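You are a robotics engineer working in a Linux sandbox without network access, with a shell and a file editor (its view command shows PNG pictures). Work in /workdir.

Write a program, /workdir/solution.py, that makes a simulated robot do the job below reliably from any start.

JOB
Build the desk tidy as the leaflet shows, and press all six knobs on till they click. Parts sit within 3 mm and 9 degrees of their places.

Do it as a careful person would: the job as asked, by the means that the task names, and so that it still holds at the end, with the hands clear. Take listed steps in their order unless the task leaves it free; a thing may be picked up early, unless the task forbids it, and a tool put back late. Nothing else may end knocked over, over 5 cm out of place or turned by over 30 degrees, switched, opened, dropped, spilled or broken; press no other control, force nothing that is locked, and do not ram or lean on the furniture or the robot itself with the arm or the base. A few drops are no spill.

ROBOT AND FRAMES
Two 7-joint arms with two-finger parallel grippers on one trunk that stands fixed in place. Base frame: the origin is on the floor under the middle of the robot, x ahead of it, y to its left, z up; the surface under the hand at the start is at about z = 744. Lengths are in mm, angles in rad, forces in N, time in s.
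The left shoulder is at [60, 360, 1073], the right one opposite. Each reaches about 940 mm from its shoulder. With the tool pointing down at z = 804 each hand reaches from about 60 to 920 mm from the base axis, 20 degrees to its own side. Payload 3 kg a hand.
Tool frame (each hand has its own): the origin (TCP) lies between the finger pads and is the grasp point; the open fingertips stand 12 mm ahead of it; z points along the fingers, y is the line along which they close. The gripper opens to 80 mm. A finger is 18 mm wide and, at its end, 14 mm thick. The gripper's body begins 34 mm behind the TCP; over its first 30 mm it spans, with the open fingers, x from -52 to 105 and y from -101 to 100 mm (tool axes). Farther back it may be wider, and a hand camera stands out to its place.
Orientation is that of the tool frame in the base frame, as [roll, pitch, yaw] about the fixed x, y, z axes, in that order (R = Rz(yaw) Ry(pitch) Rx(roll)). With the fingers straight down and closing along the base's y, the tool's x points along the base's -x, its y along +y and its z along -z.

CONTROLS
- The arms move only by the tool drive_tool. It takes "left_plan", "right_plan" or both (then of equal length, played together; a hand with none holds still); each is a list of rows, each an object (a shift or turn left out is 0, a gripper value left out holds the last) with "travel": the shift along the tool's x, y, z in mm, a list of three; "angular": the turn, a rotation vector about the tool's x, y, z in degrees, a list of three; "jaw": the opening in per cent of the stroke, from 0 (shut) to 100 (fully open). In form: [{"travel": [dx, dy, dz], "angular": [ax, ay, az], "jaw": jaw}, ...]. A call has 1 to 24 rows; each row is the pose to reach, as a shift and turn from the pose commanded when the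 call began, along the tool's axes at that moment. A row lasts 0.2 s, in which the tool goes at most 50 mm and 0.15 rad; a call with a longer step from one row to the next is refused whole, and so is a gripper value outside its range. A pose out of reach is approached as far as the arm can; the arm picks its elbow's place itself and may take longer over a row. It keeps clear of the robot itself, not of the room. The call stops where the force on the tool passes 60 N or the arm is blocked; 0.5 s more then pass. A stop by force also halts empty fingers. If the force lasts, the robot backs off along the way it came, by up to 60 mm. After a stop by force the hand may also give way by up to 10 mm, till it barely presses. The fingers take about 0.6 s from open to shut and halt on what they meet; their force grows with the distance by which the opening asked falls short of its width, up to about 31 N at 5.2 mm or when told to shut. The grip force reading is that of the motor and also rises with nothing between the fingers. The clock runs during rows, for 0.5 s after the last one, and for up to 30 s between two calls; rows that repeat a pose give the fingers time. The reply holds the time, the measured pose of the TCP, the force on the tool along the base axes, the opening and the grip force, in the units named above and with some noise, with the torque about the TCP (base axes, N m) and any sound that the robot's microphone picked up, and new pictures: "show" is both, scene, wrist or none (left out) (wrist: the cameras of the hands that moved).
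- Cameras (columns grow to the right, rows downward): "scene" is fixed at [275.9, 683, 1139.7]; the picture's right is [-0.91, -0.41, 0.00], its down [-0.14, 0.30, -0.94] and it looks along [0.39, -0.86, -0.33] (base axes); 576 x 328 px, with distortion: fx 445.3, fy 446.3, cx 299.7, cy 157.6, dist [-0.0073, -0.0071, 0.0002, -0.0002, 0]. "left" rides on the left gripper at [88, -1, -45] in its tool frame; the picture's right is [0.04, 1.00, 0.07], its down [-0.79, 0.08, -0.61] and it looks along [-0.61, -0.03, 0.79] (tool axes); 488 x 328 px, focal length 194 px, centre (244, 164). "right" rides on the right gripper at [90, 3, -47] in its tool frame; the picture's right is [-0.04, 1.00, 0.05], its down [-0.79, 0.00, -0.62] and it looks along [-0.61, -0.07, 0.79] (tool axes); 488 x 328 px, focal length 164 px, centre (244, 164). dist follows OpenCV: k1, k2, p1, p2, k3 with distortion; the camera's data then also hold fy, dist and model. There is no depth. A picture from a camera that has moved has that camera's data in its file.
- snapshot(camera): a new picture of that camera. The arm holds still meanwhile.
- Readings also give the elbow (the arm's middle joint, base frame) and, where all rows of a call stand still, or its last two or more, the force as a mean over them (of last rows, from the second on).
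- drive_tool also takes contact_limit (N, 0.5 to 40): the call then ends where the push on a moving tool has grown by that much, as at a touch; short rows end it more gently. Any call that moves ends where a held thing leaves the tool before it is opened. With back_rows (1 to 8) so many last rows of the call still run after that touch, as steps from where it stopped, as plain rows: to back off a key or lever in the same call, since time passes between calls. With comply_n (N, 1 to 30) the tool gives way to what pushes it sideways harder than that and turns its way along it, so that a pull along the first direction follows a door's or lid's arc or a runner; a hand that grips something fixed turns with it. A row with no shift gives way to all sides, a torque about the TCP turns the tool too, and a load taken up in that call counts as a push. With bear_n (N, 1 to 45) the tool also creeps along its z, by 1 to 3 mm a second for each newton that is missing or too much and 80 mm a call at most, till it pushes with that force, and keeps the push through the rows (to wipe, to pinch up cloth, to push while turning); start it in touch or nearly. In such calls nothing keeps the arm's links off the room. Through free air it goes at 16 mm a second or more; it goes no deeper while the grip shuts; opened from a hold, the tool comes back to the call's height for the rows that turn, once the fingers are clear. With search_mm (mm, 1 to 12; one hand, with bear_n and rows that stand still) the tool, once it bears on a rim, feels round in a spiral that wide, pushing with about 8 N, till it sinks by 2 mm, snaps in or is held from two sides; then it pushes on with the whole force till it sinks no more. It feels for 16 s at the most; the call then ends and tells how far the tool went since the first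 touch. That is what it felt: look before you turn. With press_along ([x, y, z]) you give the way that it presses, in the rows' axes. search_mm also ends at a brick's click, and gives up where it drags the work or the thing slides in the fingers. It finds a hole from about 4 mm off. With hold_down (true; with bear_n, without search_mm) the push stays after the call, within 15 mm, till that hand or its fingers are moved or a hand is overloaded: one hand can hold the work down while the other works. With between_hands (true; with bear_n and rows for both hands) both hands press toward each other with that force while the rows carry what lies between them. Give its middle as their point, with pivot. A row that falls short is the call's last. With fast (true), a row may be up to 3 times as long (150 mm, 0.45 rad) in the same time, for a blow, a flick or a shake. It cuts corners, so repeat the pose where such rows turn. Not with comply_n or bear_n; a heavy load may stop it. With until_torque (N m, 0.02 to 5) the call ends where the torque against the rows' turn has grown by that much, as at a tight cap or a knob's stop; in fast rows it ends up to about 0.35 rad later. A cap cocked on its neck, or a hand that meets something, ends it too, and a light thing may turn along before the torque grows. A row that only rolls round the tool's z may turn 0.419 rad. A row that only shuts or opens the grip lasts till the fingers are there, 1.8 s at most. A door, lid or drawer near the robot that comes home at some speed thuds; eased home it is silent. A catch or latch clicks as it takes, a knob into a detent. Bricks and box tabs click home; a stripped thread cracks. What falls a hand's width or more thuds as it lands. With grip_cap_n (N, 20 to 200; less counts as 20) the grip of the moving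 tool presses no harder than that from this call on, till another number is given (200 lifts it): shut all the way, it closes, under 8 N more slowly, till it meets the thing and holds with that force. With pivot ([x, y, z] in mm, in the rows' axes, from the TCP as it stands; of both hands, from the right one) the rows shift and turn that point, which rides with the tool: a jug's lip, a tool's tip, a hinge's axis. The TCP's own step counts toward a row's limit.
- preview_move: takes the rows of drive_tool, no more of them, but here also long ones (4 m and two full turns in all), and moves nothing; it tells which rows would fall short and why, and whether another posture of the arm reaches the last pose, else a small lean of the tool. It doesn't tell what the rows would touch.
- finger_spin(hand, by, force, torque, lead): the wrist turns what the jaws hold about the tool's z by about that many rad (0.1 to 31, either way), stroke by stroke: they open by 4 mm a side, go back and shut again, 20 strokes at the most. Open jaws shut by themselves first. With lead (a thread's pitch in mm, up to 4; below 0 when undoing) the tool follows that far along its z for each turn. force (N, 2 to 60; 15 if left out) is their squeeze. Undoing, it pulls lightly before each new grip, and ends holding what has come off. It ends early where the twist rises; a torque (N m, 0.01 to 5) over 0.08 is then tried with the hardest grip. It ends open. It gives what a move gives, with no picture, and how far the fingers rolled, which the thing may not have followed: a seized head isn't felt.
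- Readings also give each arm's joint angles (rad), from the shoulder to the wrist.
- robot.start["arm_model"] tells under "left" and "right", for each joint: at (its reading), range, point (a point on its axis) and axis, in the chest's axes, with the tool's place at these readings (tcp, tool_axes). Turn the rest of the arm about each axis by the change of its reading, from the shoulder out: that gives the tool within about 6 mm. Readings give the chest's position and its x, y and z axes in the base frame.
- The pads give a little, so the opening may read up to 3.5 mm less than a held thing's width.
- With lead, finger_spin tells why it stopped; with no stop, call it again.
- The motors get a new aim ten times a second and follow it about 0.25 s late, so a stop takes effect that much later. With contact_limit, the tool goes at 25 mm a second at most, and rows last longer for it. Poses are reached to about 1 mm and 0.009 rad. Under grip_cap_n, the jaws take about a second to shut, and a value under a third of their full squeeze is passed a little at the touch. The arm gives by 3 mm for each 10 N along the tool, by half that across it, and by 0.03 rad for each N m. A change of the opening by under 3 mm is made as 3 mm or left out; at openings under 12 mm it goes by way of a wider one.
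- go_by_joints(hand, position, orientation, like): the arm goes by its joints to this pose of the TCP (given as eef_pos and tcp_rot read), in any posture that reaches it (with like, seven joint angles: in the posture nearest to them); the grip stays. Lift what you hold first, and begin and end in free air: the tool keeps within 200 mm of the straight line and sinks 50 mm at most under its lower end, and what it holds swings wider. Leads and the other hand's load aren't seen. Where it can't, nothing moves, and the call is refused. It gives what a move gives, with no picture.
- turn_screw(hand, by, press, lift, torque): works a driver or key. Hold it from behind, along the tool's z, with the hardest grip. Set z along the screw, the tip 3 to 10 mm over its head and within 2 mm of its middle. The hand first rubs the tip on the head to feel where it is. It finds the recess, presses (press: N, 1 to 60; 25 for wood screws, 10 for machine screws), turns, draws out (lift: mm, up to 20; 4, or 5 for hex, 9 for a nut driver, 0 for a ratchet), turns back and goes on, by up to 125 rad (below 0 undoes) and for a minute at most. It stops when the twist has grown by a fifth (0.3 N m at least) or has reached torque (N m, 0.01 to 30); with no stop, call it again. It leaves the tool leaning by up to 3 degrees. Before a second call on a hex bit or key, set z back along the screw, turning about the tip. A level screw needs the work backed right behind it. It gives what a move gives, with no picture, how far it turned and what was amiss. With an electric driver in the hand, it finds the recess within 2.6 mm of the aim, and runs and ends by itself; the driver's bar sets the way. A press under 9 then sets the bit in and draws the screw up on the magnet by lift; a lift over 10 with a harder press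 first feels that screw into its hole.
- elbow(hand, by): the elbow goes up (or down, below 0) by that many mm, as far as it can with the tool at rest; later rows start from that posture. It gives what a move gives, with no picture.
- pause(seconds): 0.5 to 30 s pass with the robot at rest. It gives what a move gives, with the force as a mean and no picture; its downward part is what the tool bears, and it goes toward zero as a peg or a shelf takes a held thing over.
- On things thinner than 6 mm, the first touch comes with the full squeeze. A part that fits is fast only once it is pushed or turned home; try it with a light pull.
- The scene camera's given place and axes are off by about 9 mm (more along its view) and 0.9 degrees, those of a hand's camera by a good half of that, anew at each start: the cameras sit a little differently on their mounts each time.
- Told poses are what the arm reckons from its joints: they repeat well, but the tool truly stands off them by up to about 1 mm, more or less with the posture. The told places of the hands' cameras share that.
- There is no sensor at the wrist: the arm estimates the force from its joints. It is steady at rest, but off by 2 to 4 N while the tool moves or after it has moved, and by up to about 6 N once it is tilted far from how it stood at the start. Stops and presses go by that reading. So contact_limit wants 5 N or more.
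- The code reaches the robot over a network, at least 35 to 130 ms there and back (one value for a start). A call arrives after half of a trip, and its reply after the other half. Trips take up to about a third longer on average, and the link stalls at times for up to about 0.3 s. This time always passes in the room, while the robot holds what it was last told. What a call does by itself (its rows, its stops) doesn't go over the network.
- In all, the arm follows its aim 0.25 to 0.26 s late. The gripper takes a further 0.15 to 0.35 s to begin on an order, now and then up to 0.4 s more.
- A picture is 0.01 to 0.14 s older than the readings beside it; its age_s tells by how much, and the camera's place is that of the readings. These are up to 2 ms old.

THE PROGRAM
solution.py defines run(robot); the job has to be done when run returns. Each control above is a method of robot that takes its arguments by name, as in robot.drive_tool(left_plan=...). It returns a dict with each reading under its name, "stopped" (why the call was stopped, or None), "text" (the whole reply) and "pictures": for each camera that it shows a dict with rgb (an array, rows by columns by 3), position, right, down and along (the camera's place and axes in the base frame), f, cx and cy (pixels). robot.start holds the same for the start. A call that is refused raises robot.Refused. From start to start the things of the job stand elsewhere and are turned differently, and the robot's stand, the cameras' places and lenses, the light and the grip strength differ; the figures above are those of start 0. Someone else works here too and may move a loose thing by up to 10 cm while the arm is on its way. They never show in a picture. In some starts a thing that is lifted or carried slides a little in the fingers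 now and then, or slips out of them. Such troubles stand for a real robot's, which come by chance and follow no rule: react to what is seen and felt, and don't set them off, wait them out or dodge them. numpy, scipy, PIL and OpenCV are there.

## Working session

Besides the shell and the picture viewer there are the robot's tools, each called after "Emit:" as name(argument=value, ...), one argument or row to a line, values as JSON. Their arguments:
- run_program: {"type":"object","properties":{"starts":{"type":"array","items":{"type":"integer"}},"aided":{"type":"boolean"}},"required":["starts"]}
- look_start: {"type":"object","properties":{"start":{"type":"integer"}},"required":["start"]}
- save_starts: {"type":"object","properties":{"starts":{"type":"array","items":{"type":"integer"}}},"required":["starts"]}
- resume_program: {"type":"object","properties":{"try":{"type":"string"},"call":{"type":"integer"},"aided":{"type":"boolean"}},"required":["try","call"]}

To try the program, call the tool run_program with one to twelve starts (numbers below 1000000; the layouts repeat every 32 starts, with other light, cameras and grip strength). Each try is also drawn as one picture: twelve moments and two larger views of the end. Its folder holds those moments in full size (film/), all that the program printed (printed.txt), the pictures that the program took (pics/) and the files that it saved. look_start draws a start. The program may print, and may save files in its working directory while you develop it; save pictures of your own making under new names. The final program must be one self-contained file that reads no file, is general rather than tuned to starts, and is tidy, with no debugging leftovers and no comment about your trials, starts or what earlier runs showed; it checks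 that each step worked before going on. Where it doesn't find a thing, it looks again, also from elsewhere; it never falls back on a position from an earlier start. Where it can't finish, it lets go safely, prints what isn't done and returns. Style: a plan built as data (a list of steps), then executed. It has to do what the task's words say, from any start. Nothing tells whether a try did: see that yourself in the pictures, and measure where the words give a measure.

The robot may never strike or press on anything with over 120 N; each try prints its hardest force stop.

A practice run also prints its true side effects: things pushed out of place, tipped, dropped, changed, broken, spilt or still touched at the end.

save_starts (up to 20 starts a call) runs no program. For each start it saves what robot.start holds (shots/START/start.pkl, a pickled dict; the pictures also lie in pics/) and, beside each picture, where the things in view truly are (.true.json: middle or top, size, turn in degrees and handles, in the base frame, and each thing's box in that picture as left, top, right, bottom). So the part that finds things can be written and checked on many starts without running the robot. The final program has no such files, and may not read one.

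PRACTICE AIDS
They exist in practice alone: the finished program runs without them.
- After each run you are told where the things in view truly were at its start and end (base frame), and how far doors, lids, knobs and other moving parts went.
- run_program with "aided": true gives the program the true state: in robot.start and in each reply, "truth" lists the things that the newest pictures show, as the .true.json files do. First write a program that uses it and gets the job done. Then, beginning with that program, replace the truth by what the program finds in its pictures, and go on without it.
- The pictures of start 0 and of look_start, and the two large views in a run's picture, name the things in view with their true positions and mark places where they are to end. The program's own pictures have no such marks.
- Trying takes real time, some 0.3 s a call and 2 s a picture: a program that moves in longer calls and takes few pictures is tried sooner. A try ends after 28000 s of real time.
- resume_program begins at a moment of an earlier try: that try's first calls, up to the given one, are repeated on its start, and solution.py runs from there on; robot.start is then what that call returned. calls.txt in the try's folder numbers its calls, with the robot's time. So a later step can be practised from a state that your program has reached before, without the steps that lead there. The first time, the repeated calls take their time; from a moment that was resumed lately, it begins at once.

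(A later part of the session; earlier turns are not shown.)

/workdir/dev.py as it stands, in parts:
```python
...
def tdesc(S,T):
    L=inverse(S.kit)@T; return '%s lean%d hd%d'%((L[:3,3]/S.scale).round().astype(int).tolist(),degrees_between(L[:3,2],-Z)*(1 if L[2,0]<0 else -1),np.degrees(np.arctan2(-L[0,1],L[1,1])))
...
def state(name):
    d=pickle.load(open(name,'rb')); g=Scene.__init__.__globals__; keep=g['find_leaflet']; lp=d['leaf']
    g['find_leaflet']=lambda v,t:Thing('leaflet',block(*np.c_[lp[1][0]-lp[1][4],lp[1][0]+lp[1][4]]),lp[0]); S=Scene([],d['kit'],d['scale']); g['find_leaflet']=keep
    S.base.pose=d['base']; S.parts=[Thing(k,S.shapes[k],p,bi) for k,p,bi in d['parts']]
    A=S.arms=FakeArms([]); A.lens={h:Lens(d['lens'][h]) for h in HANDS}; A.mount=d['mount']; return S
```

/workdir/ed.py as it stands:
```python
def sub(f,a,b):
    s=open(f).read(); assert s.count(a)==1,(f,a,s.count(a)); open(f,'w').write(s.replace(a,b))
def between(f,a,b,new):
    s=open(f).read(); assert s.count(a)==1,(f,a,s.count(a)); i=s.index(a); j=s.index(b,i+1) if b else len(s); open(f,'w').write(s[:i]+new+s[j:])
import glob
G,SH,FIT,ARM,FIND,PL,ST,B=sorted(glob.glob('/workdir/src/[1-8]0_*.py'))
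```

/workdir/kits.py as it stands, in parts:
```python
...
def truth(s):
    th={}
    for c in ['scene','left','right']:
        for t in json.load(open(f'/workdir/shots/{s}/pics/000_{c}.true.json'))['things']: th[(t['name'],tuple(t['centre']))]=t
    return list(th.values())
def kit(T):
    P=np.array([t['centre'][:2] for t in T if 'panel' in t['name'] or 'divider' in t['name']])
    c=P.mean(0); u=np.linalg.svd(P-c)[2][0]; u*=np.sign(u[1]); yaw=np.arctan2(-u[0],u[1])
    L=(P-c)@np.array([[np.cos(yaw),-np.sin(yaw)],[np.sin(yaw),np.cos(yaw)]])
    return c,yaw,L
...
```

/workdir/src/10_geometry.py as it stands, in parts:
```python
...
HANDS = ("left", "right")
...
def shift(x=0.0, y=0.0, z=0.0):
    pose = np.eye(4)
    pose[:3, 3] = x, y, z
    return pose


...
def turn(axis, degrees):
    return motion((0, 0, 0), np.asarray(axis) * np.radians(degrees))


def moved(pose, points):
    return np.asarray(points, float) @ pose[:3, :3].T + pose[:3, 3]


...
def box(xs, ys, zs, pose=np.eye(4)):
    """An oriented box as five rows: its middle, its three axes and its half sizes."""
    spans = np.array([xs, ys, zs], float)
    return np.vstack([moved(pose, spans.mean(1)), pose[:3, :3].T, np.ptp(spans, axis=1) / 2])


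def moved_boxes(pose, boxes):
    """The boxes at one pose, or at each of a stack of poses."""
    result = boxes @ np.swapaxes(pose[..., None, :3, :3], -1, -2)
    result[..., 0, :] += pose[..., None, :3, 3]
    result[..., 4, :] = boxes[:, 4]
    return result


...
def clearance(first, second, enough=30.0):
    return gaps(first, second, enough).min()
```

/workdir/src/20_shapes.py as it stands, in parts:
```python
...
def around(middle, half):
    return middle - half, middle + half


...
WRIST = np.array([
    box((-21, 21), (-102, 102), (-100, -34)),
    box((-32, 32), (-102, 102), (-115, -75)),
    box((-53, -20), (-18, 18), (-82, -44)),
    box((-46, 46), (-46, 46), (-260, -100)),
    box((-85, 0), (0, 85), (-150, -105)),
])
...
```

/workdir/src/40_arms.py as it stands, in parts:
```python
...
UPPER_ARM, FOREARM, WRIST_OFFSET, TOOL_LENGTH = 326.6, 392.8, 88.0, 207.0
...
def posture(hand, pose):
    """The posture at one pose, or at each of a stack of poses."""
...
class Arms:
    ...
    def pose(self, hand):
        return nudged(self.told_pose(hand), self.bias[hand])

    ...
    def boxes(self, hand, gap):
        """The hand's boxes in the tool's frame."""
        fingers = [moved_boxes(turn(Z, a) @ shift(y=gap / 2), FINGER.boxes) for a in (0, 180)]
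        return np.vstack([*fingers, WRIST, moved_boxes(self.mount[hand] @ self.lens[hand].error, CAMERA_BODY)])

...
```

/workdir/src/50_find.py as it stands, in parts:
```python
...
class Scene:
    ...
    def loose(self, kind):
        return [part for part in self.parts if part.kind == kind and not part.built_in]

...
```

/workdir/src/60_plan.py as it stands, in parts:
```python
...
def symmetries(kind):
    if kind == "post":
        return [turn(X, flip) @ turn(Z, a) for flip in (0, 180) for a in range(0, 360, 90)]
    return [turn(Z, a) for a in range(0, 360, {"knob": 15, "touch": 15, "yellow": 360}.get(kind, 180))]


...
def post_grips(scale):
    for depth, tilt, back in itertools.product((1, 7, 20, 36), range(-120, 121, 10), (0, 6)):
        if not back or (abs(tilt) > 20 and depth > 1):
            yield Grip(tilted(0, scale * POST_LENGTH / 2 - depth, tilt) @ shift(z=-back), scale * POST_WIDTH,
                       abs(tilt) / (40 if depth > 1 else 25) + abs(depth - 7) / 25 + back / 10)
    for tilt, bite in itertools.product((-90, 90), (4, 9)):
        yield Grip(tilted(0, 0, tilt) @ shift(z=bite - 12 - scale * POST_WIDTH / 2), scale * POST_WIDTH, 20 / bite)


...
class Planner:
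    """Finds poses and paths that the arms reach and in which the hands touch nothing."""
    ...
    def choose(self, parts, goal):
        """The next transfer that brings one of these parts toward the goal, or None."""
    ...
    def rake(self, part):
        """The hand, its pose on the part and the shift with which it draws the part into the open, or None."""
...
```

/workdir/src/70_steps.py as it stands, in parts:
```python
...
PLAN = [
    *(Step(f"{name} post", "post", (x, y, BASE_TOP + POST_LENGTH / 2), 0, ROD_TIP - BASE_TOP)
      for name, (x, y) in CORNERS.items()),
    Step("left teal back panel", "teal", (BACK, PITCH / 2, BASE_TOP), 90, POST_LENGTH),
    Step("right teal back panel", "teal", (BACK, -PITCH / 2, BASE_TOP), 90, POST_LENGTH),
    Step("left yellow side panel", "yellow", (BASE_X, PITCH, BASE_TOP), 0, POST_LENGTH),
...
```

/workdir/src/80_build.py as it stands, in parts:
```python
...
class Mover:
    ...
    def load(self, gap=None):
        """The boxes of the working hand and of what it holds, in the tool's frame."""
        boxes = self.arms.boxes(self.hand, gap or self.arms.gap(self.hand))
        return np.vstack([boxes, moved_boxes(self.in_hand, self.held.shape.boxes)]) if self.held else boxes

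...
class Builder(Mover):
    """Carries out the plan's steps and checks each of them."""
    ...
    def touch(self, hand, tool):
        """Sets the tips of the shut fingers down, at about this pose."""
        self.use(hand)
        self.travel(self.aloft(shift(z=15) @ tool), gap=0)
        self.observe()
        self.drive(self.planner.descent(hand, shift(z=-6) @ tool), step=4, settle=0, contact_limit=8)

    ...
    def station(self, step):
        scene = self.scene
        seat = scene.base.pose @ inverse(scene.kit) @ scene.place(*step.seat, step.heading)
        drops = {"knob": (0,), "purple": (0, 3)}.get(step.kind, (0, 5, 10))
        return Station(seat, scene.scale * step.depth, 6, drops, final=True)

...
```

```bash
cd /workdir && cat m33.py dev.py kits.py m11.py; sed -n 290,305p src/50_find.py
```

```text
from dev import *
f=sys.argv[1]; S=state(f); P=Planner(S,S.arms); st=PLAN[int(f.split('_')[-2])]
b=Builder.__new__(Builder); b.scene=S; goal=b.station(st)
for part in S.loose(st.kind):
    t0=time.time(); start=Station(S.as_gripped(part),0,6,(0,1.5,3,5),taken=True); c=P.options(part,start)[0].min(2); G=P.grips[part.kind]
    print(tdesc(S,part.pose),len(G),'start feasible',(c<np.inf).sum(1))
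    stops=P.stopovers(part); C=np.array([P.options(part,s)[0].min(2) for s in stops]); edge=np.array([g.width>30 for g in G])
    print(' stops',len(stops),'rack edge feasible',[(x[:,edge]<np.inf).sum() for x,s in zip(C,stops) if s.depth],'common',[((x+c)<np.inf).sum() for x in C],time.time()-t0)
    if len(sys.argv)>2: why(S,P,part,start.pose,6)
t=P.choose(S.loose(st.kind),goal); print(t and (t.hand,t.cost,tdesc(S,t.start.pose@t.take),tdesc(S,t.end.pose@t.leave)))
if not t:
    t0=time.time(); r=P.rake(part); print('rake',r and (r[0],tdesc(S,r[1]),(r[2]@S.kit[:3,:3]).round()),time.time()-t0)
import glob,pickle,sys,time
for _f in sorted(glob.glob('/workdir/src/[0-9]*.py')): exec(compile(open(_f).read(),_f,'exec'))
np.set_printoptions(precision=2,suppress=True,linewidth=200)
def draw(view,things,k=3,others=None,crop=None,col=(255,0,0)):
    im=cv2.resize(view.rgb.clip(0,255).astype('u1'),None,fx=k,fy=k,interpolation=cv2.INTER_CUBIC); A=[]
    for t in things:
        p,d=visible_marks(view,t,things if others is None else others)
        for u in project(view.matrix()@t.pose,p)[0]:
            q=np.round((u+.5)*k-.5).astype(int); cv2.circle(im,tuple(q),1 if k>2 else 0,col if t.kind not in('knob','pink','orange') else (0,255,0),-1); A.append(q)
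    if crop:
        c=((project(view.matrix(),things[0].boxes[:,0].mean(0)[None])[0][0]+.5)*k); im=cv2.getRectSubPix(im,(crop,crop),tuple(np.round(c).clip(-3000,3000)+.5))
    return im[::-1,::-1,::-1].copy()
def grid(L,cols,f='/workdir/v/a.png'):
    L=list(L)
    while len(L)%cols: L.append(L[0]*0)
    cv2.imwrite(f,np.vstack([np.hstack(L[i:i+cols]) for i in range(0,len(L),cols)]))
def load_survey(path):
    out,T=pickle.load(open(path,'rb')); lens={h:Lens() for h in HANDS}; V=[]
    for o in out:
        t=o['told']; I=o['inner']
        V.append(View(dict(position=t[:3,3],right=t[:3,0],down=t[:3,1],along=t[:3,2],f=I[0,0],fy=I[1,1],cx=I[0,2]+.5,cy=I[1,2]+.5,rgb=o['rgb']),o['hand'],lens[o['hand']],o['tool'],o.get('gap',80)))
    return V,T
def case(n):
    f,K,s,E=pickle.load(open(f'/workdir/cal/{n}.pkl','rb')); V,T=load_survey(f)
    for v in V: v.lens.error=E[v.hand]
    return V,K,s,T
CASES=sorted(int(f.split('/')[-1][:-4]) for f in glob.glob('/workdir/cal/*.pkl'))
def scene(n):
    V,K,s,T=case(n); lp,parts=pickle.load(open(f'/workdir/cal/{n}.parts','rb'))
    g=Scene.__init__.__globals__; keep=g['find_leaflet']; g['find_leaflet']=lambda v,t:Thing('leaflet',block(*np.c_[lp[1][0]-lp[1][4],lp[1][0]+lp[1][4]]),lp[0])
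    S=Scene(V,K,s); g['find_leaflet']=keep; S.parts=[S.thing(k,p) for k,p in parts]
    return V,S,T
def facing(v,c,half=20,k=4,up=Z):
    d=unit(c-v.camera[:3,3]); r=unit(cross(d,up)); P=np.eye(4); P[:3,:3]=np.c_[cross(d,r),r,-d]; P[:3,3]=c
    a=np.arange(-half,half,1/k); return sample(v.rgb,project(v.matrix(),plane(P,a,a))[0],smooth=cv2.INTER_CUBIC).clip(0,255)[...,::-1].astype('u1').copy()
class FakeArms(Arms):
    def __init__(s,V):
        s.lens={v.hand:v.lens for v in V}; s.mount={v.hand:inverse(v.tool)@v.told for v in V}; s.aim=dict(REST)
def tdesc(S,T):
    L=inverse(S.kit)@T; return '%s lean%d hd%d'%((L[:3,3]/S.scale).round().astype(int).tolist(),degrees_between(L[:3,2],-Z)*(1 if L[2,0]<0 else -1),np.degrees(np.arctan2(-L[0,1],L[1,1])))
def why(S,P,part,pose,play=14,n=8,rise=25):
    R=[]
    for hand in HANDS:
        for g in P.grips[part.kind]:
            for sy in symmetries(part.kind):
                T=pose@sy@g.tool
                if T[2,2]>-.25: continue
                p=posture(hand,T); B=moved_boxes(T,P.arms.boxes(hand,g.width+play))
                if p.stretch>730: continue
                c,b,o=min((clearance(b[None],o.boxes),i,o.kind) for i,b in enumerate(B) for o in S.others(part))
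                R.append((min(c,3)-max(0,p.stretch-711)-(5 if p.strain>1e9 else 0),hand,tdesc(S,T),np.round([p.stretch,p.swivel,p.bend,p.roll]),round(c,1),b,o))
    for r in sorted(R,key=lambda r:-r[0])[:n]: print('    ',*r[1:])
def unpack(o):
    t=o['told']; I=o['inner']
    return View(dict(position=t[:3,3],right=t[:3,0],down=t[:3,1],along=t[:3,2],f=I[0,0],fy=I[1,1],cx=I[0,2]+.5,cy=I[1,2]+.5,rgb=o['rgb']),o['hand'],Lens(o['err']),o['tool'],o.get('gap',80))
def shape_of(kind,s): return (post_shape() if kind=='post' else knob_shape() if kind=='knob' else panel_shape(PANEL_OUTLINES[kind])).scaled(s)
def state(name):
    d=pickle.load(open(name,'rb')); g=Scene.__init__.__globals__; keep=g['find_leaflet']; lp=d['leaf']
    g['find_leaflet']=lambda v,t:Thing('leaflet',block(*np.c_[lp[1][0]-lp[1][4],lp[1][0]+lp[1][4]]),lp[0]); S=Scene([],d['kit'],d['scale']); g['find_leaflet']=keep
    S.base.pose=d['base']; S.parts=[Thing(k,S.shapes[k],p,bi) for k,p,bi in d['parts']]
    A=S.arms=FakeArms([]); A.lens={h:Lens(d['lens'][h]) for h in HANDS}; A.mount=d['mount']; return S
import json,numpy as np
def truth(s):
    th={}
    for c in ['scene','left','right']:
        for t in json.load(open(f'/workdir/shots/{s}/pics/000_{c}.true.json'))['things']: th[(t['name'],tuple(t['centre']))]=t
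    return list(th.values())
def kit(T):
    P=np.array([t['centre'][:2] for t in T if 'panel' in t['name'] or 'divider' in t['name']])
    c=P.mean(0); u=np.linalg.svd(P-c)[2][0]; u*=np.sign(u[1]); yaw=np.arctan2(-u[0],u[1])
    L=(P-c)@np.array([[np.cos(yaw),-np.sin(yaw)],[np.sin(yaw),np.cos(yaw)]])
    return c,yaw,L
if __name__=='__main__':
  for s in range(32):
    T=truth(s); c,yaw,L=kit(T)
    R=np.array([[np.cos(yaw),-np.sin(yaw)],[np.sin(yaw),np.cos(yaw)]])
    sc=np.abs(L[:,1]).mean()/177.5
    d=lambda p,y:int(np.hypot(*(c+R@np.array(p)*sc-[60,y])))
    print(s,c.round(),round(np.degrees(yaw),1),np.abs(L[:,1]).mean().round(1),np.abs(L[:,0]).mean().round(1),[t['size'][2] for t in T if 'post' in t['name']][0],'backrods L',[d([66,y],360) for y in(64,0,-64)],'R',[d([66,y],-360) for y in(64,0,-64)],'Lrack L',[d([x,177],360) for x in(-84,84)],'R',d([-84,177],-360),'Rrack R',[d([x,-177],-360) for x in(-84,84)],'L',d([-84,-177],360))
from dev import *
for n in [int(a) for a in sys.argv[1:]] or CASES:
    V,K,s,T=case(n); t=time.time()
    S=Scene(V,K,s); [v.move(inverse(register(v,S.mat,S.others()))) for v in V]; t1=time.time(); S.find_racked_panels(V); t2=time.time(); S.find_loose('post',V); t3=time.time(); S.find_loose('knob',V)
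    print(n,np.diff([t,t1,t2,t3,time.time()]).round(1),'leaf',moved(inverse(K),S.leaflet.position)[:2].round(),S.leaflet.shape.boxes[0,4,1].round(),'missing',{k:S.missing(k) for k in STOCK if S.missing(k)},'panel min %.2f'%min(a for k,_,a in S.log[:8]),' '.join('%s%.1f:%d'%(k[0],sc,a*100) for k,sc,a in S.log[8:]))
    for t in T:
        k=t['name'].split()[0]; k={'grooved':'post','raspberry':'knob'}.get(k,k)
        p=min((p for p in S.parts if p.kind==k),key=lambda p:length(p.position-t['centre'])); e=(p.position-t['centre'])[:3 if k in('post','knob') else 2]
        dy=(np.degrees(np.arctan2(p.pose[1,0],p.pose[0,0]))-t['yaw']+180)%360-180 if k=='yellow' else 0
        dt=abs(degrees_between(p.pose[:3,2],Z)-t['tilt']) if k=='knob' else 0
        if length(e)>2 or abs(dy)>5 or dt>7: print('   BAD',k,e,dy,dt,t['tilt'])
    pickle.dump(((S.leaflet.pose,S.leaflet.shape.boxes[0]),[(p.kind,p.pose) for p in S.parts]),open(f'cal/{n}.parts','wb'))

    def as_gripped(self, part):
        """The pose that the part takes between level fingers."""
        if part.kind in PANEL_OUTLINES:
            slot = self.slot_of(part.pose)
            return part.pose if slot is None else slot
        if abs(part.pose[2, 2]) < 0.98:
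            return along(part.position, part.pose[:3, 2])
        return nudged(part.pose, np.r_[0, 0, 0, cross(part.pose[:3, 2], np.sign(part.pose[2, 2]) * Z)])

    def loose(self, kind):
        return [part for part in self.parts if part.kind == kind and not part.built_in]

    def missing(self, kind):
        return STOCK[kind] - sum(part.kind == kind for part in self.parts)
```

```bash
cd /workdir && cat src/10_geometry.py; ls shots | wc -l; ls shots/12 shots/12/pics; python -c "
import json
d=json.load(open('shots/12/pics/000_scene.true.json'));print(type(d)); print(d if isinstance(d,dict) else d[:3])" | cut -c1-1500
```

```text
"""Builds the desk tidy: six posts, eight panels and six knobs, in the leaflet's order.

The hand cameras are calibrated on the kit itself, every part is located by fitting its
edges in the pictures, and each grasp is chosen by checking reach and clearance.
Lengths are in mm, poses are 4x4 matrices in the robot's base frame.
"""
import itertools
import re
from contextlib import suppress
from dataclasses import dataclass, field
from functools import cached_property, partial

import cv2
import numpy as np
from numpy.linalg import inv as inverse
from scipy import ndimage
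from scipy.optimize import differential_evolution, linear_sum_assignment
from scipy.spatial import ConvexHull
from scipy.spatial.transform import Rotation

# ---------------------------------------------------------------- poses and boxes

X, Y, Z = np.eye(3)
HANDS = ("left", "right")
SIDE = {"left": 1, "right": -1}
OTHER = {"left": "right", "right": "left"}


class Trouble(Exception):
    """A step did not work out; the message says what was seen or felt."""


class Impasse(Exception):
    """Trying again would not help; the message says why."""


def shift(x=0.0, y=0.0, z=0.0):
    pose = np.eye(4)
    pose[:3, 3] = x, y, z
    return pose


def motion(travel, rotation):
    """The pose with this shift and this rotation vector (rad)."""
    pose = shift(*travel)
    pose[:3, :3] = cv2.Rodrigues(np.asarray(rotation, float))[0]
    return pose


def turn(axis, degrees):
    return motion((0, 0, 0), np.asarray(axis) * np.radians(degrees))


def moved(pose, points):
    return np.asarray(points, float) @ pose[:3, :3].T + pose[:3, 3]


def nudged(pose, change):
    """The pose shifted by change[:3] and turned by change[3:6] about its origin, in base axes."""
    result = motion(pose[:3, 3] + change[:3], change[3:6])
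    result[:3, :3] = result[:3, :3] @ pose[:3, :3]
    return result


def rotation_of(pose):
    return Rotation.from_matrix(pose[:3, :3]).as_rotvec()


def difference(goal, pose):
    """The change that nudges pose to goal."""
    return np.r_[goal[:3, 3] - pose[:3, 3], rotation_of(goal @ inverse(pose))]


def length(vectors):
    return np.sqrt(np.square(vectors).sum(-1))


def unit(vectors):
    vectors = np.asarray(vectors, float)
    return vectors / (length(vectors)[..., None] + 1e-12)


def dot(a, b):
    return (a * b).sum(-1)


def cross(a, b):
    return a[..., [1, 2, 0]] * b[..., [2, 0, 1]] - a[..., [2, 0, 1]] * b[..., [1, 2, 0]]


def degrees_between(a, b):
    return np.degrees(np.arccos(np.clip(dot(unit(a), unit(b)), -1, 1)))


def along(position, axis):
    """A pose with its z on this axis and its y level."""
    z = unit(axis)
    y = unit(cross(Z, z)) if abs(z[2]) < 0.9999 else Y
    pose = shift(*position)
    pose[:3, :3] = np.c_[unit(cross(y, z)), cross(z, unit(cross(y, z))), z]
    return pose


def box(xs, ys, zs, pose=np.eye(4)):
    """An oriented box as five rows: its middle, its three axes and its half sizes."""
    spans = np.array([xs, ys, zs], float)
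    return np.vstack([moved(pose, spans.mean(1)), pose[:3, :3].T, np.ptp(spans, axis=1) / 2])


def moved_boxes(pose, boxes):
    """The boxes at one pose, or at each of a stack of poses."""
    result = boxes @ np.swapaxes(pose[..., None, :3, :3], -1, -2)
    result[..., 0, :] += pose[..., None, :3, 3]
    result[..., 4, :] = boxes[:, 4]
    return result


def corners(one_box):
    signs = np.array(list(itertools.product((-1, 1), repeat=3)))
    return one_box[0] + (signs * one_box[4]) @ one_box[1:4]


def extents(boxes):
    """How far each box reaches from its middle along the base's axes."""
    return np.einsum("nij,ni->nj", abs(boxes[:, 1:4]), boxes[:, 4])


def lowest(boxes):
    return (boxes[:, 0] - extents(boxes))[:, 2].min()


def gaps(first, second, enough):
    """For each first box, the gap to the nearest second one, by separating axes; below 0 they overlap."""
    apart = abs(first[:, None, 0] - second[None, :, 0]) - extents(first)[:, None] - extents(second)[None]
    i, j = np.nonzero((apart[..., 0] < enough) & (apart[..., 1] < enough) & (apart[..., 2] < enough))
    a, b = first[i], second[j]
    skew = cross(a[:, 1:4, None], b[:, None, 1:4]).reshape(-1, 9, 3) + 1e-6 * Z
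    axes = np.concatenate([a[:, 1:4], b[:, 1:4], unit(skew), unit(a[:, :1] - b[:, :1] + 1e-6)], 1)
    spans = abs(axes @ (a[:, 0] - b[:, 0])[:, :, None])
    for boxes in (a, b):
        spans -= abs(axes @ boxes[:, 1:4].transpose(0, 2, 1)) @ boxes[:, 4, :, None]
    result = np.full(len(first), float(enough))
    np.minimum.at(result, i, spans[..., 0].max(1))
    return result


def clearance(first, second, enough=30.0):
    return gaps(first, second, enough).min()


32
shots/12:
pics
start.pkl

shots/12/pics:
000_left.json
000_left.png
000_left.true.json
000_right.json
000_right.png
000_right.true.json
000_scene.json
000_scene.png
000_scene.true.json
<class 'dict'>
{'time_s': 0.0, 'things': [{'name': 'grooved post', 'centre': [546.0, 30.0, 780.0], 'size': [22.0, 22.0, 79.0], 'yaw': -120.0, 'tilt': 0, 'foot_top_z': [741.0, 820.0], 'box': [217, 173, 228, 210]}, {'name': 'grooved post', 'centre': [587.0, 318.0, 741.0], 'size': [22.0, 22.0, 79.0], 'yaw': 7.0, 'tilt': 90, 'foot_top_z': [730.0, 752.0], 'box': [190, 170, 209, 183]}, {'name': 'grooved post', 'centre': [859.0, -29.0, 741.0], 'size': [22.0, 22.0, 79.0], 'yaw': -87.0, 'tilt': 90, 'foot_top_z': [730.0, 752.0], 'box': [337, 187, 367, 201]}, {'name': 'grooved post', 'centre': [529.0, -40.0, 780.0], 'size': [22.0, 22.0, 79.0], 'yaw': -89.0, 'tilt': 0, 'foot_top_z': [741.0, 820.0], 'box': [221, 182, 236, 222]}, {'name': 'grooved post', 'centre': [579.0, -399.0, 780.0], 'size': [22.0, 22.0, 79.0], 'yaw': 161.0, 'tilt': 0, 'foot_top_z': [741.0, 820.0], 'box': [346, 235, 367, 293]}, {'name': 'grooved post', 'centre': [906.0, -336.0, 741.0], 'size': [22.0, 22.0, 79.0], 'yaw': 94.0, 'tilt': 90, 'foot_top_z': [730.0, 752.0], 'box': [448, 221, 486, 241]}, {'name': 'teal tidy panel', 'centre': [749.0, 128.0, 781.0], 'size':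 [55.0, 4.0, 75.0], 'yaw': 94.0, 'tilt': 0, 'foot_top_z': [744.0, 819.0], 'box': [276, 156, 288, 183]}, {'name': 'teal tidy panel', 'centre': [775.0, -248.0, 781.0], 'size': [55.0, 4.0, 75.0], 'yaw': 94.0, 'tilt': 0, 'foot_top_z': [744.0, 819.0], 'box': [377, 190, 400, 228]}, {'name': 'yellow tidy panel', 'centre': [571.0, 116.0, 780.0], 'size': [55.0, 4.0, 73.0], 'yaw': -86
```

```bash
cd /workdir && cat > m37.py <<'E'
import numpy as np
from kits import *
for s in range(32):
    T=truth(s); c,yaw,L=kit(T); R=np.array([[np.cos(yaw),-np.sin(yaw)],[np.sin(yaw),np.cos(yaw)]])
    out=[]; n=0
    for t in T:
        if 'post' in t['name']:
            n+=1
            p=np.array(t['centre']); k=(p[:2]-c)@R; d=min(np.hypot(*(p[:2]-[60,y])) for y in (360,-360))
            if k[0]>110 or d>760: out.append('%s t%d y%d d%d'%(k.round().astype(int).tolist(),t['tilt'],t['yaw']-np.degrees(yaw),d))
    print(s,c.round(),round(np.degrees(yaw)),n,out)
E
python m37.py
```

```text
0 [699. -66.] -10 6 ['[119, 105] t0 y181 d847', '[190, -243] t90 y-49 d783']
1 [596.  -6.] 6 6 ['[120, -264] t0 y-106 d690']
2 [676. 133.] 5 6 ['[158, 227] t0 y142 d755', '[190, 38] t90 y91 d820']
3 [586. -67.] -13 6 ['[162, 138] t0 y-61 d785', '[129, -369] t90 y15 d578']
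4 [537.   5.] -7 6 ['[179, 26] t83 y61 d746']
5 [ 619. -215.] -14 6 ['[96, 348] t0 y132 d778', '[161, -266] t0 y116 d670']
6 [627.   7.] 4 6 ['[128, 278] t0 y161 d678', '[116, -130] t0 y138 d734']
7 [700.  12.] 2 6 ['[200, 294] t90 y-79 d833', '[124, -268] t0 y0 d779']
8 [698.  54.] 3 6 ['[196, -179] t90 y84 d876']
9 [614. 101.] 15 6 ['[181, 60] t57 y-184 d730']
10 [662. 145.] 9 6 ['[119, -314] t0 y108 d799']
11 [659. -74.] 2 6 ['[159, -60] t0 y-74 d794']
12 [673. -66.] 4 6 ['[188, 24] t90 y-90 d864', '[214, -285] t90 y90 d846']
13 [610.  38.] 5 6 ['[205, 214] t90 y81 d742']
14 [ 646. -112.] -15 6 ['[161, -40] t0 y28 d751']
15 [620. -25.] -1 6 ['[120, 271] t0 y-6 d692']
16 [ 592. -154.] -6 6 ['[115, 191] t0 y185 d747', '[120, -345] t0 y-8 d633']
17 [631.  38.] 13 6 ['[133, 294] t0 y-172 d632', '[162, -215] t0 y-170 d810']
18 [ 513. -179.] -8 6 ['[167, 258] t0 y-142 d721', '[113, -287] t0 y12 d539']
19 [607.  -6.] -6 6 ['[161, 2] t0 y114 d783']
20 [566.  21.] 7 6 []
21 [ 672. -100.] -5 6 ['[132, 66] t0 y-67 d813', '[153, -305] t0 y83 d741']
22 [637.   8.] 0 6 ['[158, 173] t0 y49 d757']
23 [ 509. -176.] -14 6 ['[153, 228] t0 y191 d742', '[157, -56] t0 y183 d594']
24 [677. -55.] 2 6 ['[158, 176] t0 y-53 d803', '[127, -119] t0 y93 d771']
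25 [ 662. -111.] -1 6 ['[159, 129] t0 y-33 d838', '[127, -97] t0 y29 d743']
26 [618.  19.] -6 6 ['[182, 142] t84 y-90 d783', '[121, -229] t0 y151 d670']
27 [678. -24.] 2 6 ['[160, -30] t0 y2 d839']
28 [615.  38.] 7 6 ['[122, 238] t0 y-56 d650', '[125, -212] t0 y117 d734']
29 [524. -42.] -6 6 ['[129, 247] t0 y38 d638', '[183, -134] t90 y-40 d653']
30 [640.  44.] 6 6 ['[154, 172] t0 y-90 d727', '[125, -18] t0 y67 d775']
31 [ 706. -112.] -14 6 ['[121, 238] t0 y125 d866', '[172, -28] t75 y-99 d825']
```

Emit:
look_start(
  start=12,
)

```text
t: 0.0
left_eef_pos: [652.2, 138.8, 1015.0]
left_tcp_rot: [3.14, 0.002, -3.142]
left_ft_force: [0.0, 0.0, 0.0]
left_ft_torque: [0.0, 0.0, 0.0]
left_finger_gap: 80.1
left_grasp_force: 0.0
left_joint angles: [0.288, 0.302, 0.077, 1.813, -0.028, 1.026, 0.375]
left_elbow: [223.9, 304.8, 1350.1]
right_eef_pos: [565.3, -341.3, 1008.0]
right_tcp_rot: [3.142, 0.0, -3.141]
right_ft_force: [0.0, 0.0, 0.0]
right_ft_torque: [0.0, 0.0, 0.0]
right_finger_gap: 80.1
right_grasp_force: 0.0
right_joint angles: [0.044, -0.049, -0.007, 2.3, 0.0, 0.888, 0.038]
right_elbow: [127.1, -358.0, 1393.0]
chest position: [0.1, -0.1, 1073.1]
chest axes: [[1.0, 0.0001, 0.0], [-0.0001, 1.0, 0.0], [0.0, 0.0, 1.0]]
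pictures: runs/024_start12/pics/000_scene.png, runs/024_start12/pics/000_right.png, runs/024_start12/pics/000_left.png
```

View /workdir/runs/024_start12/pics/000_left.png

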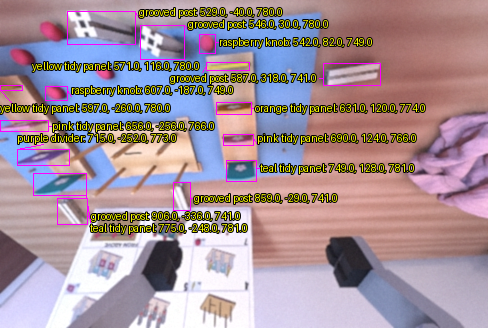

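```bash
cd /workdir; ls runs/023_start12/state_* | head -20; python m33.py runs/023_start12/state_0_*.pkl 1 2>&1 | tail -70 | cut -c1-170
```

```text
runs/023_start12/state_0_114.pkl
runs/023_start12/state_0_68.pkl
runs/023_start12/state_10_834.pkl
runs/023_start12/state_11_860.pkl
runs/023_start12/state_11_884.pkl
runs/023_start12/state_11_904.pkl
runs/023_start12/state_11_928.pkl
runs/023_start12/state_12_1027.pkl
runs/023_start12/state_12_992.pkl
runs/023_start12/state_1_135.pkl
runs/023_start12/state_1_164.pkl
runs/023_start12/state_20_1314.pkl
runs/023_start12/state_2_189.pkl
runs/023_start12/state_3_211.pkl
runs/023_start12/state_4_241.pkl
runs/023_start12/state_5_291.pkl
runs/023_start12/state_5_305.pkl
runs/023_start12/state_5_318.pkl
runs/023_start12/state_5_331.pkl
runs/023_start12/state_5_344.pkl
[-143, 35, 39] lean179 hd-2 149 start feasible [57 65]
 stops 15 rack edge feasible [] common [np.int64(58), np.int64(78), np.int64(83), np.int64(91), np.int64(111), np.int64(98), np.int64(63), np.int64(54), np.int64(76), np.
     left [-143, 35, 78] lean60 hd177 [ 710.  -30.  115. -150.] 5.0 6 post
     left [-143, 35, 78] lean50 hd177 [ 682.  -25.  100. -153.] 8.1 6 post
     left [-143, 35, 78] lean50 hd-92 [ 507.  -96.   39. -141.] 3.6 11 post
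     left [-143, 35, 78] lean40 hd177 [ 652.  -22.   86. -154.] 12.1 6 post
     left [-143, 35, 78] lean40 hd-92 [ 511.  -84.   30. -130.] 5.2 11 post
     left [-143, 35, 78] lean30 hd177 [ 620.  -18.   73. -153.] 17.8 6 post
     left [-143, 35, 78] lean30 hd-92 [ 510.  -65.   24. -112.] 6.4 11 post
     left [-143, 35, 78] lean19 hd-2 [502.  42.  19.  82.] 27.8 0 post
[189, 25, 1] lean90 hd0 149 start feasible [0 0]
 stops 15 rack edge feasible [] common [np.int64(0), np.int64(0), np.int64(0), np.int64(0), np.int64(0), np.int64(0), np.int64(0), np.int64(0), np.int64(0), np.int64(0), 
     right [167, 25, 6] lean20 hd0 [712. -11.  39.  28.] -4.4 9 base
     right [154, 25, 6] lean-20 hd179 [ 701.  -12.   35. -150.] -13.6 9 base
     right [154, 25, 6] lean20 hd0 [701. -12.  35.  30.] -13.6 9 base
     right [169, 25, 1] lean20 hd0 [716. -11.  41.  27.] -4.6 11 base
     right [155, 25, 6] lean10 hd0 [725.  -4.  58.  22.] 2.5 3 mat
     right [156, 25, 1] lean-20 hd179 [ 704.  -12.   35. -151.] -16.6 9 base
     right [156, 25, 1] lean20 hd0 [704. -12.  35.  29.] -16.6 9 base
     right [183, 25, 6] lean30 hd0 [709. -22.  27.  36.] -17.5 11 base
[-116, -329, 39] lean179 hd66 149 start feasible [ 0 77]
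 stops 15 rack edge feasible [] common [np.int64(38), np.int64(26), np.int64(32), np.int64(34), np.int64(43), np.int64(51), np.int64(31), np.int64(24), np.int64(28), np.i
     right [-116, -329, 78] lean69 hd66 [ 482.   78.   73. -157.] 5.6 11 table
     right [-116, -329, 78] lean70 hd156 [ 686.   11.  123. -170.] 5.3 11 table
     right [-116, -329, 78] lean59 hd66 [ 471.   76.   63. -153.] 24.2 11 table
     right [-116, -329, 78] lean60 hd156 [ 655.   10.  108. -171.] 17.9 11 mat
     right [-116, -329, 78] lean49 hd66 [ 461.   72.   53. -148.] 30.0 0 base
     right [-116, -329, 78] lean50 hd156 [ 620.    9.   95. -172.] 30.0 0 base
     right [-116, -329, 78] lean39 hd66 [ 454.   67.   44. -141.] 30.0 0 base
     right [-116, -329, 78] lean40 hd156 [ 584.    8.   81. -172.] 30.0 0 base
[-105, 270, 40] lean-179 hd-30 149 start feasible [62 63]
 stops 16 rack edge feasible [] common [np.int64(73), np.int64(43), np.int64(62), np.int64(82), np.int64(90), np.int64(81), np.int64(75), np.int64(51), np.int64(42), np.i
     left [-105, 270, 79] lean50 hd-120 [ 505.  -52.   65. -149.] 14.2 11 post
     left [-105, 270, 79] lean40 hd-120 [ 488.  -48.   56. -145.] 30.0 0 base
     left [-105, 270, 79] lean30 hd-120 [ 472.  -42.   46. -139.] 30.0 0 base
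     left [-105, 270, 79] lean19 hd-29 [ 524.   -5.   16. -162.] 30.0 0 base
     left [-105, 270, 79] lean20 hd150 [ 507.    3.   54. -185.] 14.5 11 orange
     left [-105, 270, 79] lean20 hd-120 [ 456.  -34.   37. -130.] 30.0 0 base
     left [-105, 270, 79] lean9 hd59 [434.  23.  26. 104.] 30.0 0 base
     left [-105, 270, 79] lean10 hd150 [ 469.    2.   40. -186.] 30.0 0 base
[-61, 391, 1] lean90 hd93 149 start feasible [98  0]
 stops 15 rack edge feasible [] common [np.int64(7), np.int64(0), np.int64(0), np.int64(14), np.int64(13), np.int64(3), np.int64(5), np.int64(1), np.int64(0), np.int64(28
     left [-59, 360, 6] lean10 hd-86 [ 465.  -30.   19. -104.] 3.4 0 table
     left [-62, 424, 7] lean0 hd93 [451.   0.  18.  98.] 4.9 3 table
     left [-59, 358, 7] lean0 hd-86 [464.   0.  19. -75.] 4.9 0 table
     left [-62, 425, 6] lean-10 hd93 [456. -31.  20.  69.] 3.4 3 table
     left [-59, 357, 6] lean-10 hd-86 [478.  22.  26. -54.] 3.4 0 table
     left [-62, 425, 6] lean10 hd-86 [ 456.  -31.   20. -111.] 3.4 0 table
     left [-62, 424, 7] lean0 hd-86 [451.   0.  18. -82.] 4.9 0 table
     left [-62, 423, 6] lean-10 hd-86 [463.  26.  23. -58.] 3.4 0 table
[-121, 106, 39] lean-179 hd54 149 start feasible [34 58]
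 stops 16 rack edge feasible [] common [np.int64(72), np.int64(77), np.int64(72), np.int64(71), np.int64(74), np.int64(76), np.int64(60), np.int64(51), np.int64(69), np.i
     left [-121, 106, 78] lean50 hd144 [ 691.   -2.  109. -178.] 4.8 6 post
     left [-121, 106, 78] lean40 hd144 [ 654.   -1.   92. -178.] 11.6 6 post
     left [-121, 106, 78] lean30 hd144 [ 615.   -1.   77. -178.] 18.0 6 post
     left [-121, 106, 78] lean30 hd-125 [ 520.  -45.   45. -129.] 6.1 11 yellow
     left [-121, 106, 78] lean20 hd144 [ 576.   -1.   62. -178.] 22.8 1 post
     left [-121, 106, 78] lean20 hd-125 [ 511.  -34.   38. -118.] 15.8 11 yellow
     left [-121, 106, 78] lean10 hd144 [ 537.   -1.   47. -178.] 26.2 1 post
     left [-121, 106, 78] lean10 hd-125 [ 503.  -18.   33. -104.] 27.5 11 yellow
('right', np.float64(1.6000069885136137), '[-121, 106, 72] lean0 hd54', '[85, 0, 84] lean0 hd0')
```

```bash
cd /workdir && cp -r src src_bak3 && python - <<'E'
from ed import *
sub(SH,"""    box((-46, 46), (-46, 46), (-260, -100)),
""","""    *(box(around(0, x), around(0, y), (-260, -107)) for x, y in ((46, 21), (38, 38), (21, 46))),
""")
sub(PL,"""range(-120, 121, 10), (0, 6)):
        if not back or (abs(tilt) > 20 and depth > 1):""","""range(-120, 121, 10), (0, 6, 10)):
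        if abs(tilt) >= 5 * back and (depth > 1 or not back):""")
sub(PL,"abs(depth - 7) / 25 + back / 10)","abs(depth - 7) / 25 + back ** 2 / 60)")
E
python m33.py runs/023_start12/state_0_68.pkl 1 2>&1 | grep -A10 '^\[189' | cut -c1-170; sed -i "s/find_loose('post',V)/find_loose('post',V,.65)/; s/find_loose('knob',V)/find_loose('knob',V,.65)/" m11.py; (python m11.py > m11.out 2>&1 &)
```

```text
[189, 25, 1] lean90 hd0 197 start feasible [0 0]
 stops 16 rack edge feasible [] common [np.int64(0), np.int64(0), np.int64(0), np.int64(0), np.int64(0), np.int64(0), np.int64(0), np.int64(0), np.int64(0), np.int64(0), 
     right [166, 25, 10] lean20 hd0 [710. -11.  39.  28.] 1.3 9 base
     right [153, 25, 10] lean20 hd0 [699. -12.  34.  30.] -3.3 7 base
     right [153, 25, 10] lean-20 hd179 [ 699.  -12.   34. -150.] -4.5 12 base
     right [167, 25, 6] lean20 hd0 [712. -11.  39.  28.] 1.0 13 base
     right [154, 25, 6] lean20 hd0 [701. -12.  35.  30.] -6.5 10 base
     right [154, 25, 6] lean-20 hd179 [ 701.  -12.   35. -150.] -8.5 12 base
     right [156, 25, 1] lean20 hd0 [704. -12.  35.  29.] -8.8 10 base
     right [166, 25, 10] lean-20 hd179 [ 710.  -11.   39. -152.] -9.0 12 base
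[-116, -329, 39] lean179 hd66 197 start feasible [ 0 96]
```

```bash
cd /workdir && cat > m38.py <<'E'
from dev import *
f=sys.argv[1]; S=state(f); P=Planner(S,S.arms); st=PLAN[int(f.split('_')[-2])]
b=Builder.__new__(Builder); b.scene=S; goal=b.station(st)
part=min(S.loose(st.kind),key=P.urgency)
for i in range(5):
    t0=time.time(); t=P.choose([part],goal); print(tdesc(S,part.pose),t and (t.hand,round(t.cost,1),tdesc(S,t.start.pose@t.take),tdesc(S,t.end.pose@t.leave)),round(time.time()-t0,1))
    if t: break
    r=P.rake(part); print('  rake',r and (r[0],tdesc(S,r[1]),(r[2]@S.kit[:3,:3]).round()),round(time.time()-t0,1))
    if not r: break
    part.pose=shift(*r[2])@part.pose
E
python m38.py runs/023_start12/state_0_68.pkl; grep -n "38, 38\|5 \* back\|back \*\* 2" src/*.py; cat m11.out | cut -c1-200
```

```text
[189, 25, 1] lean90 hd0 None 0.1
  rake None 2.2
src/20_shapes.py:185:    *(box(around(0, x), around(0, y), (-260, -107)) for x, y in ((46, 21), (38, 38), (21, 46))),
src/60_plan.py:77:        if abs(tilt) >= 5 * back and (depth > 1 or not back):
src/60_plan.py:79:                       abs(tilt) / (40 if depth > 1 else 25) + abs(depth - 7) / 25 + back ** 2 / 60)
105 [2.9 0.9 6.9 1.4] leaf [200. 131.] 217.0 missing {} panel min 0.83 p0.0:90 p0.0:94 p0.0:92 p0.0:90 p0.0:93 p0.0:0 p0.0:0 p0.0:37 p0.0:0 p0.0:0 p0.0:0 p0.0:0 p0.0:0 p0.0:0 p0.0:0 p0.0:0 p0.0:0 p0.0
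127 [ 3.   1.4 15.7  1.4] leaf [216.  79.] 217.0 missing {} panel min 0.68 p0.0:92 p0.0:92 p0.0:94 p0.0:95 p0.0:76 p0.0:0 p0.0:0 p0.0:0 p0.0:22 p0.0:0 p0.0:0 p0.0:0 p0.0:35 p0.0:0 p0.0:0 p0.0:90 p0.0:
   BAD teal [0.16 2.6 ] 0 0 0
   BAD pink [1.42 1.41] 0 0 0
128 [3.4 0.5 6.3 1.6] leaf [166.  22.] 214.0 missing {} panel min 0.87 p0.0:94 p0.0:94 p0.0:95 p0.0:94 p0.0:95 p0.0:0 p0.0:0 p0.0:0 p0.0:0 p0.0:92 k0.0:96 k0.0:99 k0.0:95 k0.0:99 k0.0:97 k0.0:97
129 [3.5 1.8 5.7 3.6] leaf [197.  -1.] 207.0 missing {} panel min 0.73 p0.0:91 p0.0:96 p0.0:88 p0.0:87 p0.0:90 p0.0:88 k0.0:98 k0.0:100 k0.0:98 k0.0:98 k0.0:94 k0.0:99
   BAD teal [ 1.87 -1.11] 0 0 0
130 [ 4.   3.2 16.7  1.8] leaf [226. -65.] 195.0 missing {} panel min 0.74 p0.0:82 p0.0:91 p0.0:90 p0.0:77 p0.0:84 p0.0:0 p0.0:0 p0.0:0 p0.0:42 p0.0:0 p0.0:21 p0.0:0 p0.0:0 p0.0:0 p0.0:0 p0.0:0 p0.0:0
131 [4.1 1.6 8.3 1.7] leaf [203.  85.] 217.0 missing {} panel min 0.79 p0.0:95 p0.0:90 p0.0:85 p0.0:90 p0.0:93 p0.0:0 p0.0:0 p0.0:0 p0.0:0 p0.0:0 p0.0:0 p0.0:0 p0.0:0 p0.0:0 p0.0:49 p0.0:0 p0.0:0 p0.0
132 [3.6 3.3 8.7 6.4] leaf [220. -79.] 217.0 missing {} panel min 0.63 p0.0:92 p0.0:88 p0.0:89 p0.0:89 p0.0:87 p0.0:0 p0.0:0 p0.0:0 p0.0:9 p0.0:51 p0.0:25 p0.0:0 p0.0:48 p0.0:0 p0.0:0 p0.0:12 p0.0:0 p
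138 [3.7 0.7 7.4 4.2] leaf [226.  18.] 217.0 missing {} panel min 0.85 p0.0:91 p0.0:93 p0.0:89 p0.0:94 p0.0:92 p0.0:87 k0.0:100 k0.0:99 k0.0:94 k0.0:97 k0.0:97 k0.0:98
141 [ 4.   2.8 14.7  6.7] leaf [222. -52.] 198.0 missing {} panel min 0.70 p0.0:85 p0.0:88 p0.0:91 p0.0:91 p0.0:87 p0.0:0 p0.0:0 p0.0:0 p0.0:0 p0.0:0 p0.0:0 p0.0:84 p0.0:0 p0.0:0 p0.0:0 p0.0:0 p0.0:0 
147 [ 3.8  2.  17.8  9.6] leaf [231. -58.] 196.0 missing {} panel min 0.78 p0.0:71 p0.0:94 p0.0:94 p0.0:87 p0.0:89 p0.0:0 p0.0:76 p0.0:26 p0.0:0 p0.0:22 p0.0:0 p0.0:80 p0.0:0 p0.0:24 p0.0:0 p0.0:23 p0
154 [4.1 1.7 8.8 3.3] leaf [217.  83.] 209.0 missing {} panel min 0.84 p0.0:90 p0.0:90 p0.0:91 p0.0:91 p0.0:91 p0.0:0 p0.0:0 p0.0:0 p0.0:0 p0.0:0 p0.0:0 p0.0:0 p0.0:0 p0.0:64 p0.0:0 p0.0:0 p0.0:0 p0.0
155 [4.  1.  6.8 7.6] leaf [209.  38.] 215.0 missing {} panel min 0.86 p0.0:91 p0.0:90 p0.0:93 p0.0:92 p0.0:90 p0.0:91 k0.0:99 k0.0:100 k0.0:98 k0.0:96 k0.0:97 k0.0:54 k0.0:92
   BAD yellow [2.41 0.45] 0.6429101107532915 0 0
   BAD pink [ 2.04 -0.21] 0 0 0
157 [ 4.1  3.4 20.8 13.3] leaf [213. -32.] 211.0 missing {} panel min 0.76 p0.0:85 p0.0:85 p0.0:83 p0.0:89 p0.0:87 p0.0:85 p0.0:0 p0.0:0 p0.0:20 p0.0:0 p0.0:0 p0.0:0 p0.0:13 p0.0:0 p0.0:0 p0.0:0 p0.0:
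158 [4.  2.9 6.9 6.6] leaf [ 165. -102.] 217.0 missing {} panel min 0.79 p0.0:94 p0.0:89 p0.0:91 p0.0:91 p0.0:93 p0.0:0 p0.0:0 p0.0:92 k0.0:100 k0.0:92 k0.0:99 k0.0:98 k0.0:100 k0.0:91
```

```bash
cd /workdir && cat > m39.py <<'E'
from dev import *
f=sys.argv[1]; S=state(f); P=Planner(S,S.arms); st=PLAN[int(f.split('_')[-2])]
part=min(S.loose(st.kind),key=P.urgency)
print('leaf',tdesc(S,S.leaflet.pose),S.scale,S.kit[:3,3])
points = [one[0] + share * one[4].max() * one[1 + one[4].argmax()] + min(one[4] / (abs(one[1:4, 2]) + 1e-6)) * Z for one in part.boxes for share in (0, -0.6, 0.6,-.8,.8)]
for p in points:
    print(moved(inverse(S.kit),p)/S.scale,P.touch(part,p)[:2]); R=[]
    for hand in HANDS:
        for g in P.grips['touch']:
            for sy in symmetries('touch'):
                T=shift(*p)@sy@g.tool; q=posture(hand,T)
                if q.stretch>730: continue
                B=moved_boxes(T,P.arms.boxes(hand,0))
                c,b,o=min((clearance(b[None],o.boxes),i,o.kind) for i,b in enumerate(B) for o in [S.base,S.mat,S.leaflet])
                R.append((min(c,30)-max(0,q.stretch-711)*9-(50 if q.strain>1e9 else 0),hand,tdesc(S,T),np.round([q.stretch,q.swivel,q.bend,q.roll]),round(c,1),b,o))
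    for r in sorted(R,key=lambda r:-r[0])[:3]: print('    ',*r[1:])
from_above = min((part.pose @ same @ grip.tool for same in symmetries(part.kind) for grip in P.grips[part.kind]),key=lambda tool: tool[2, 2])
ways = [moved(turn(Z, heading), (far, 0, 0)) for heading in range(0, 360, 15) for far in (25, 50, 90, 140)]
h=partial(P.hindrance, part, moved_boxes(from_above, WRIST[:1]))
for w in sorted(ways,key=h)[:10]: print((w@S.kit[:3,:3]).round(),round(h(w)))
E
python m39.py runs/023_start12/state_0_68.pkl
```

```text
leaf [230, -13, -10] lean-119 hd-4 0.993144980970601 [673.34 -65.63 741.32]
[188.95  24.51  11.5 ] (np.float64(inf), 'left')
     right [190, 25, 26] lean29 hd26 [708.   9.  25. -15.] -8.8 7 base
     right [190, 25, 26] lean-29 hd-153 [ 708.    9.   25. -195.] -8.8 7 base
     right [190, 25, 26] lean29 hd11 [708.  -9.  25.  15.] -11.3 13 base
[165.07  24.68  11.5 ] (np.float64(inf), 'left')
     right [168, 25, 26] lean-19 hd-168 [ 707.   -5.   37. -168.] -1.1 12 base
     right [168, 25, 26] lean19 hd11 [707.  -5.  37.  12.] -1.7 13 base
     right [166, 25, 26] lean-29 hd176 [ 693.  -28.   25. -134.] -5.8 7 base
[212.83  24.34  11.5 ] (np.float64(inf), 'left')
     right [206, 25, 25] lean59 hd-3 [ 710. -109.   19.   81.] -16.4 11 base
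     right [208, 20, 25] lean59 hd41 [710. 107.  20. -82.] -29.0 10 base
     right [208, 20, 25] lean-59 hd-138 [710. 107.  20.  98.] -29.0 10 base
[157.11  24.74  11.5 ] (np.float64(5.3755782293414605), 'right')
     right [161, 25, 26] lean19 hd-3 [704. -13.  38.  33.] 4.0 7 base
     right [161, 25, 26] lean-19 hd176 [ 704.  -13.   38. -147.] 4.0 7 base
     right [161, 25, 26] lean19 hd11 [700.  -5.  34.  12.] 0.3 7 base
[220.79  24.28  11.5 ] (np.float64(inf), 'left')
     right [217, 22, 25] lean-49 hd-153 [ 717.   55.    8. -198.] -15.0 12 base
     right [214, 25, 25] lean59 hd-3 [718. -94.  18.  84.] -15.9 11 base
     right [217, 22, 25] lean49 hd26 [717.  55.   8. -18.] -20.7 13 mat
[-62. 126.   0.] 391
[-59.  68.   0.] 402
[-90.   6.   0.] 404
[-68. -59.   0.] 405
[-88. -17.   0.] 407
[-75.  50.   0.] 409
[-85.  29.   0.] 411
[-81. -40.   0.] 412
[-92. 105.   0.] 418
[-45. -22.   0.] 419
```

```bash
cd /workdir && cat > m40.py <<'E'
from dev import *
R=[]
for f in sorted(glob.glob('runs/0[12]*/log.pkl')):
    if int(f[5:8])<17: continue
    for n,k,o in pickle.load(open(f,'rb')):
        for h in HANDS:
            if h+'_eef_pos' in o and o.get('hand')==h:
                T=shift(*o[h+'_eef_pos']); T[:3,:3]=Rotation.from_euler('xyz',o[h+'_tcp_rot']).as_matrix(); p=posture(h,T); q=o[h+'_joint angles']
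                a=abs(q[3])-np.arctan(82.5/316)-np.arctan(82.5/384); real=np.sqrt(UPPER_ARM**2+FOREARM**2+2*UPPER_ARM*FOREARM*np.cos(a))
                R.append((p.stretch,real,q[3],p.swivel,p.bend,q[2],int(f[5:8]),int(f.split('start')[1].split('/')[0]),n))
R=np.array(R); M=R[R[:,0]>700]; d=M[:,1]-M[:,0]; print(len(M),np.percentile(d,[0,1,10,50,90,99,100])); print(M[np.argsort(-M[:,1])[:8]])
E
python m40.py
```

```text
95 [-0.4  -0.37 -0.02  0.42  1.29  1.78  1.88]
[[710.49 710.68   0.78   0.2   64.6   -0.21  22.   130.   586.  ]
 [710.2  710.57   0.78   0.2   64.58  -0.21  22.   130.   585.  ]
 [708.89 709.18   0.81   0.09  65.54  -0.21  22.   130.   587.  ]
 [708.29 708.81   0.81   0.19  71.54  -0.24  22.   130.   578.  ]
 [708.45 708.51   0.82   0.25  70.62  -0.24  22.   130.   580.  ]
 [708.36 708.38   0.82   0.25  70.43  -0.24  22.   130.   581.  ]
 [708.52 708.32   0.82  -0.04  70.8   -0.07  22.   130.   588.  ]
 [708.11 708.32   0.82   0.25  69.99  -0.23  22.   130.   583.  ]]
```

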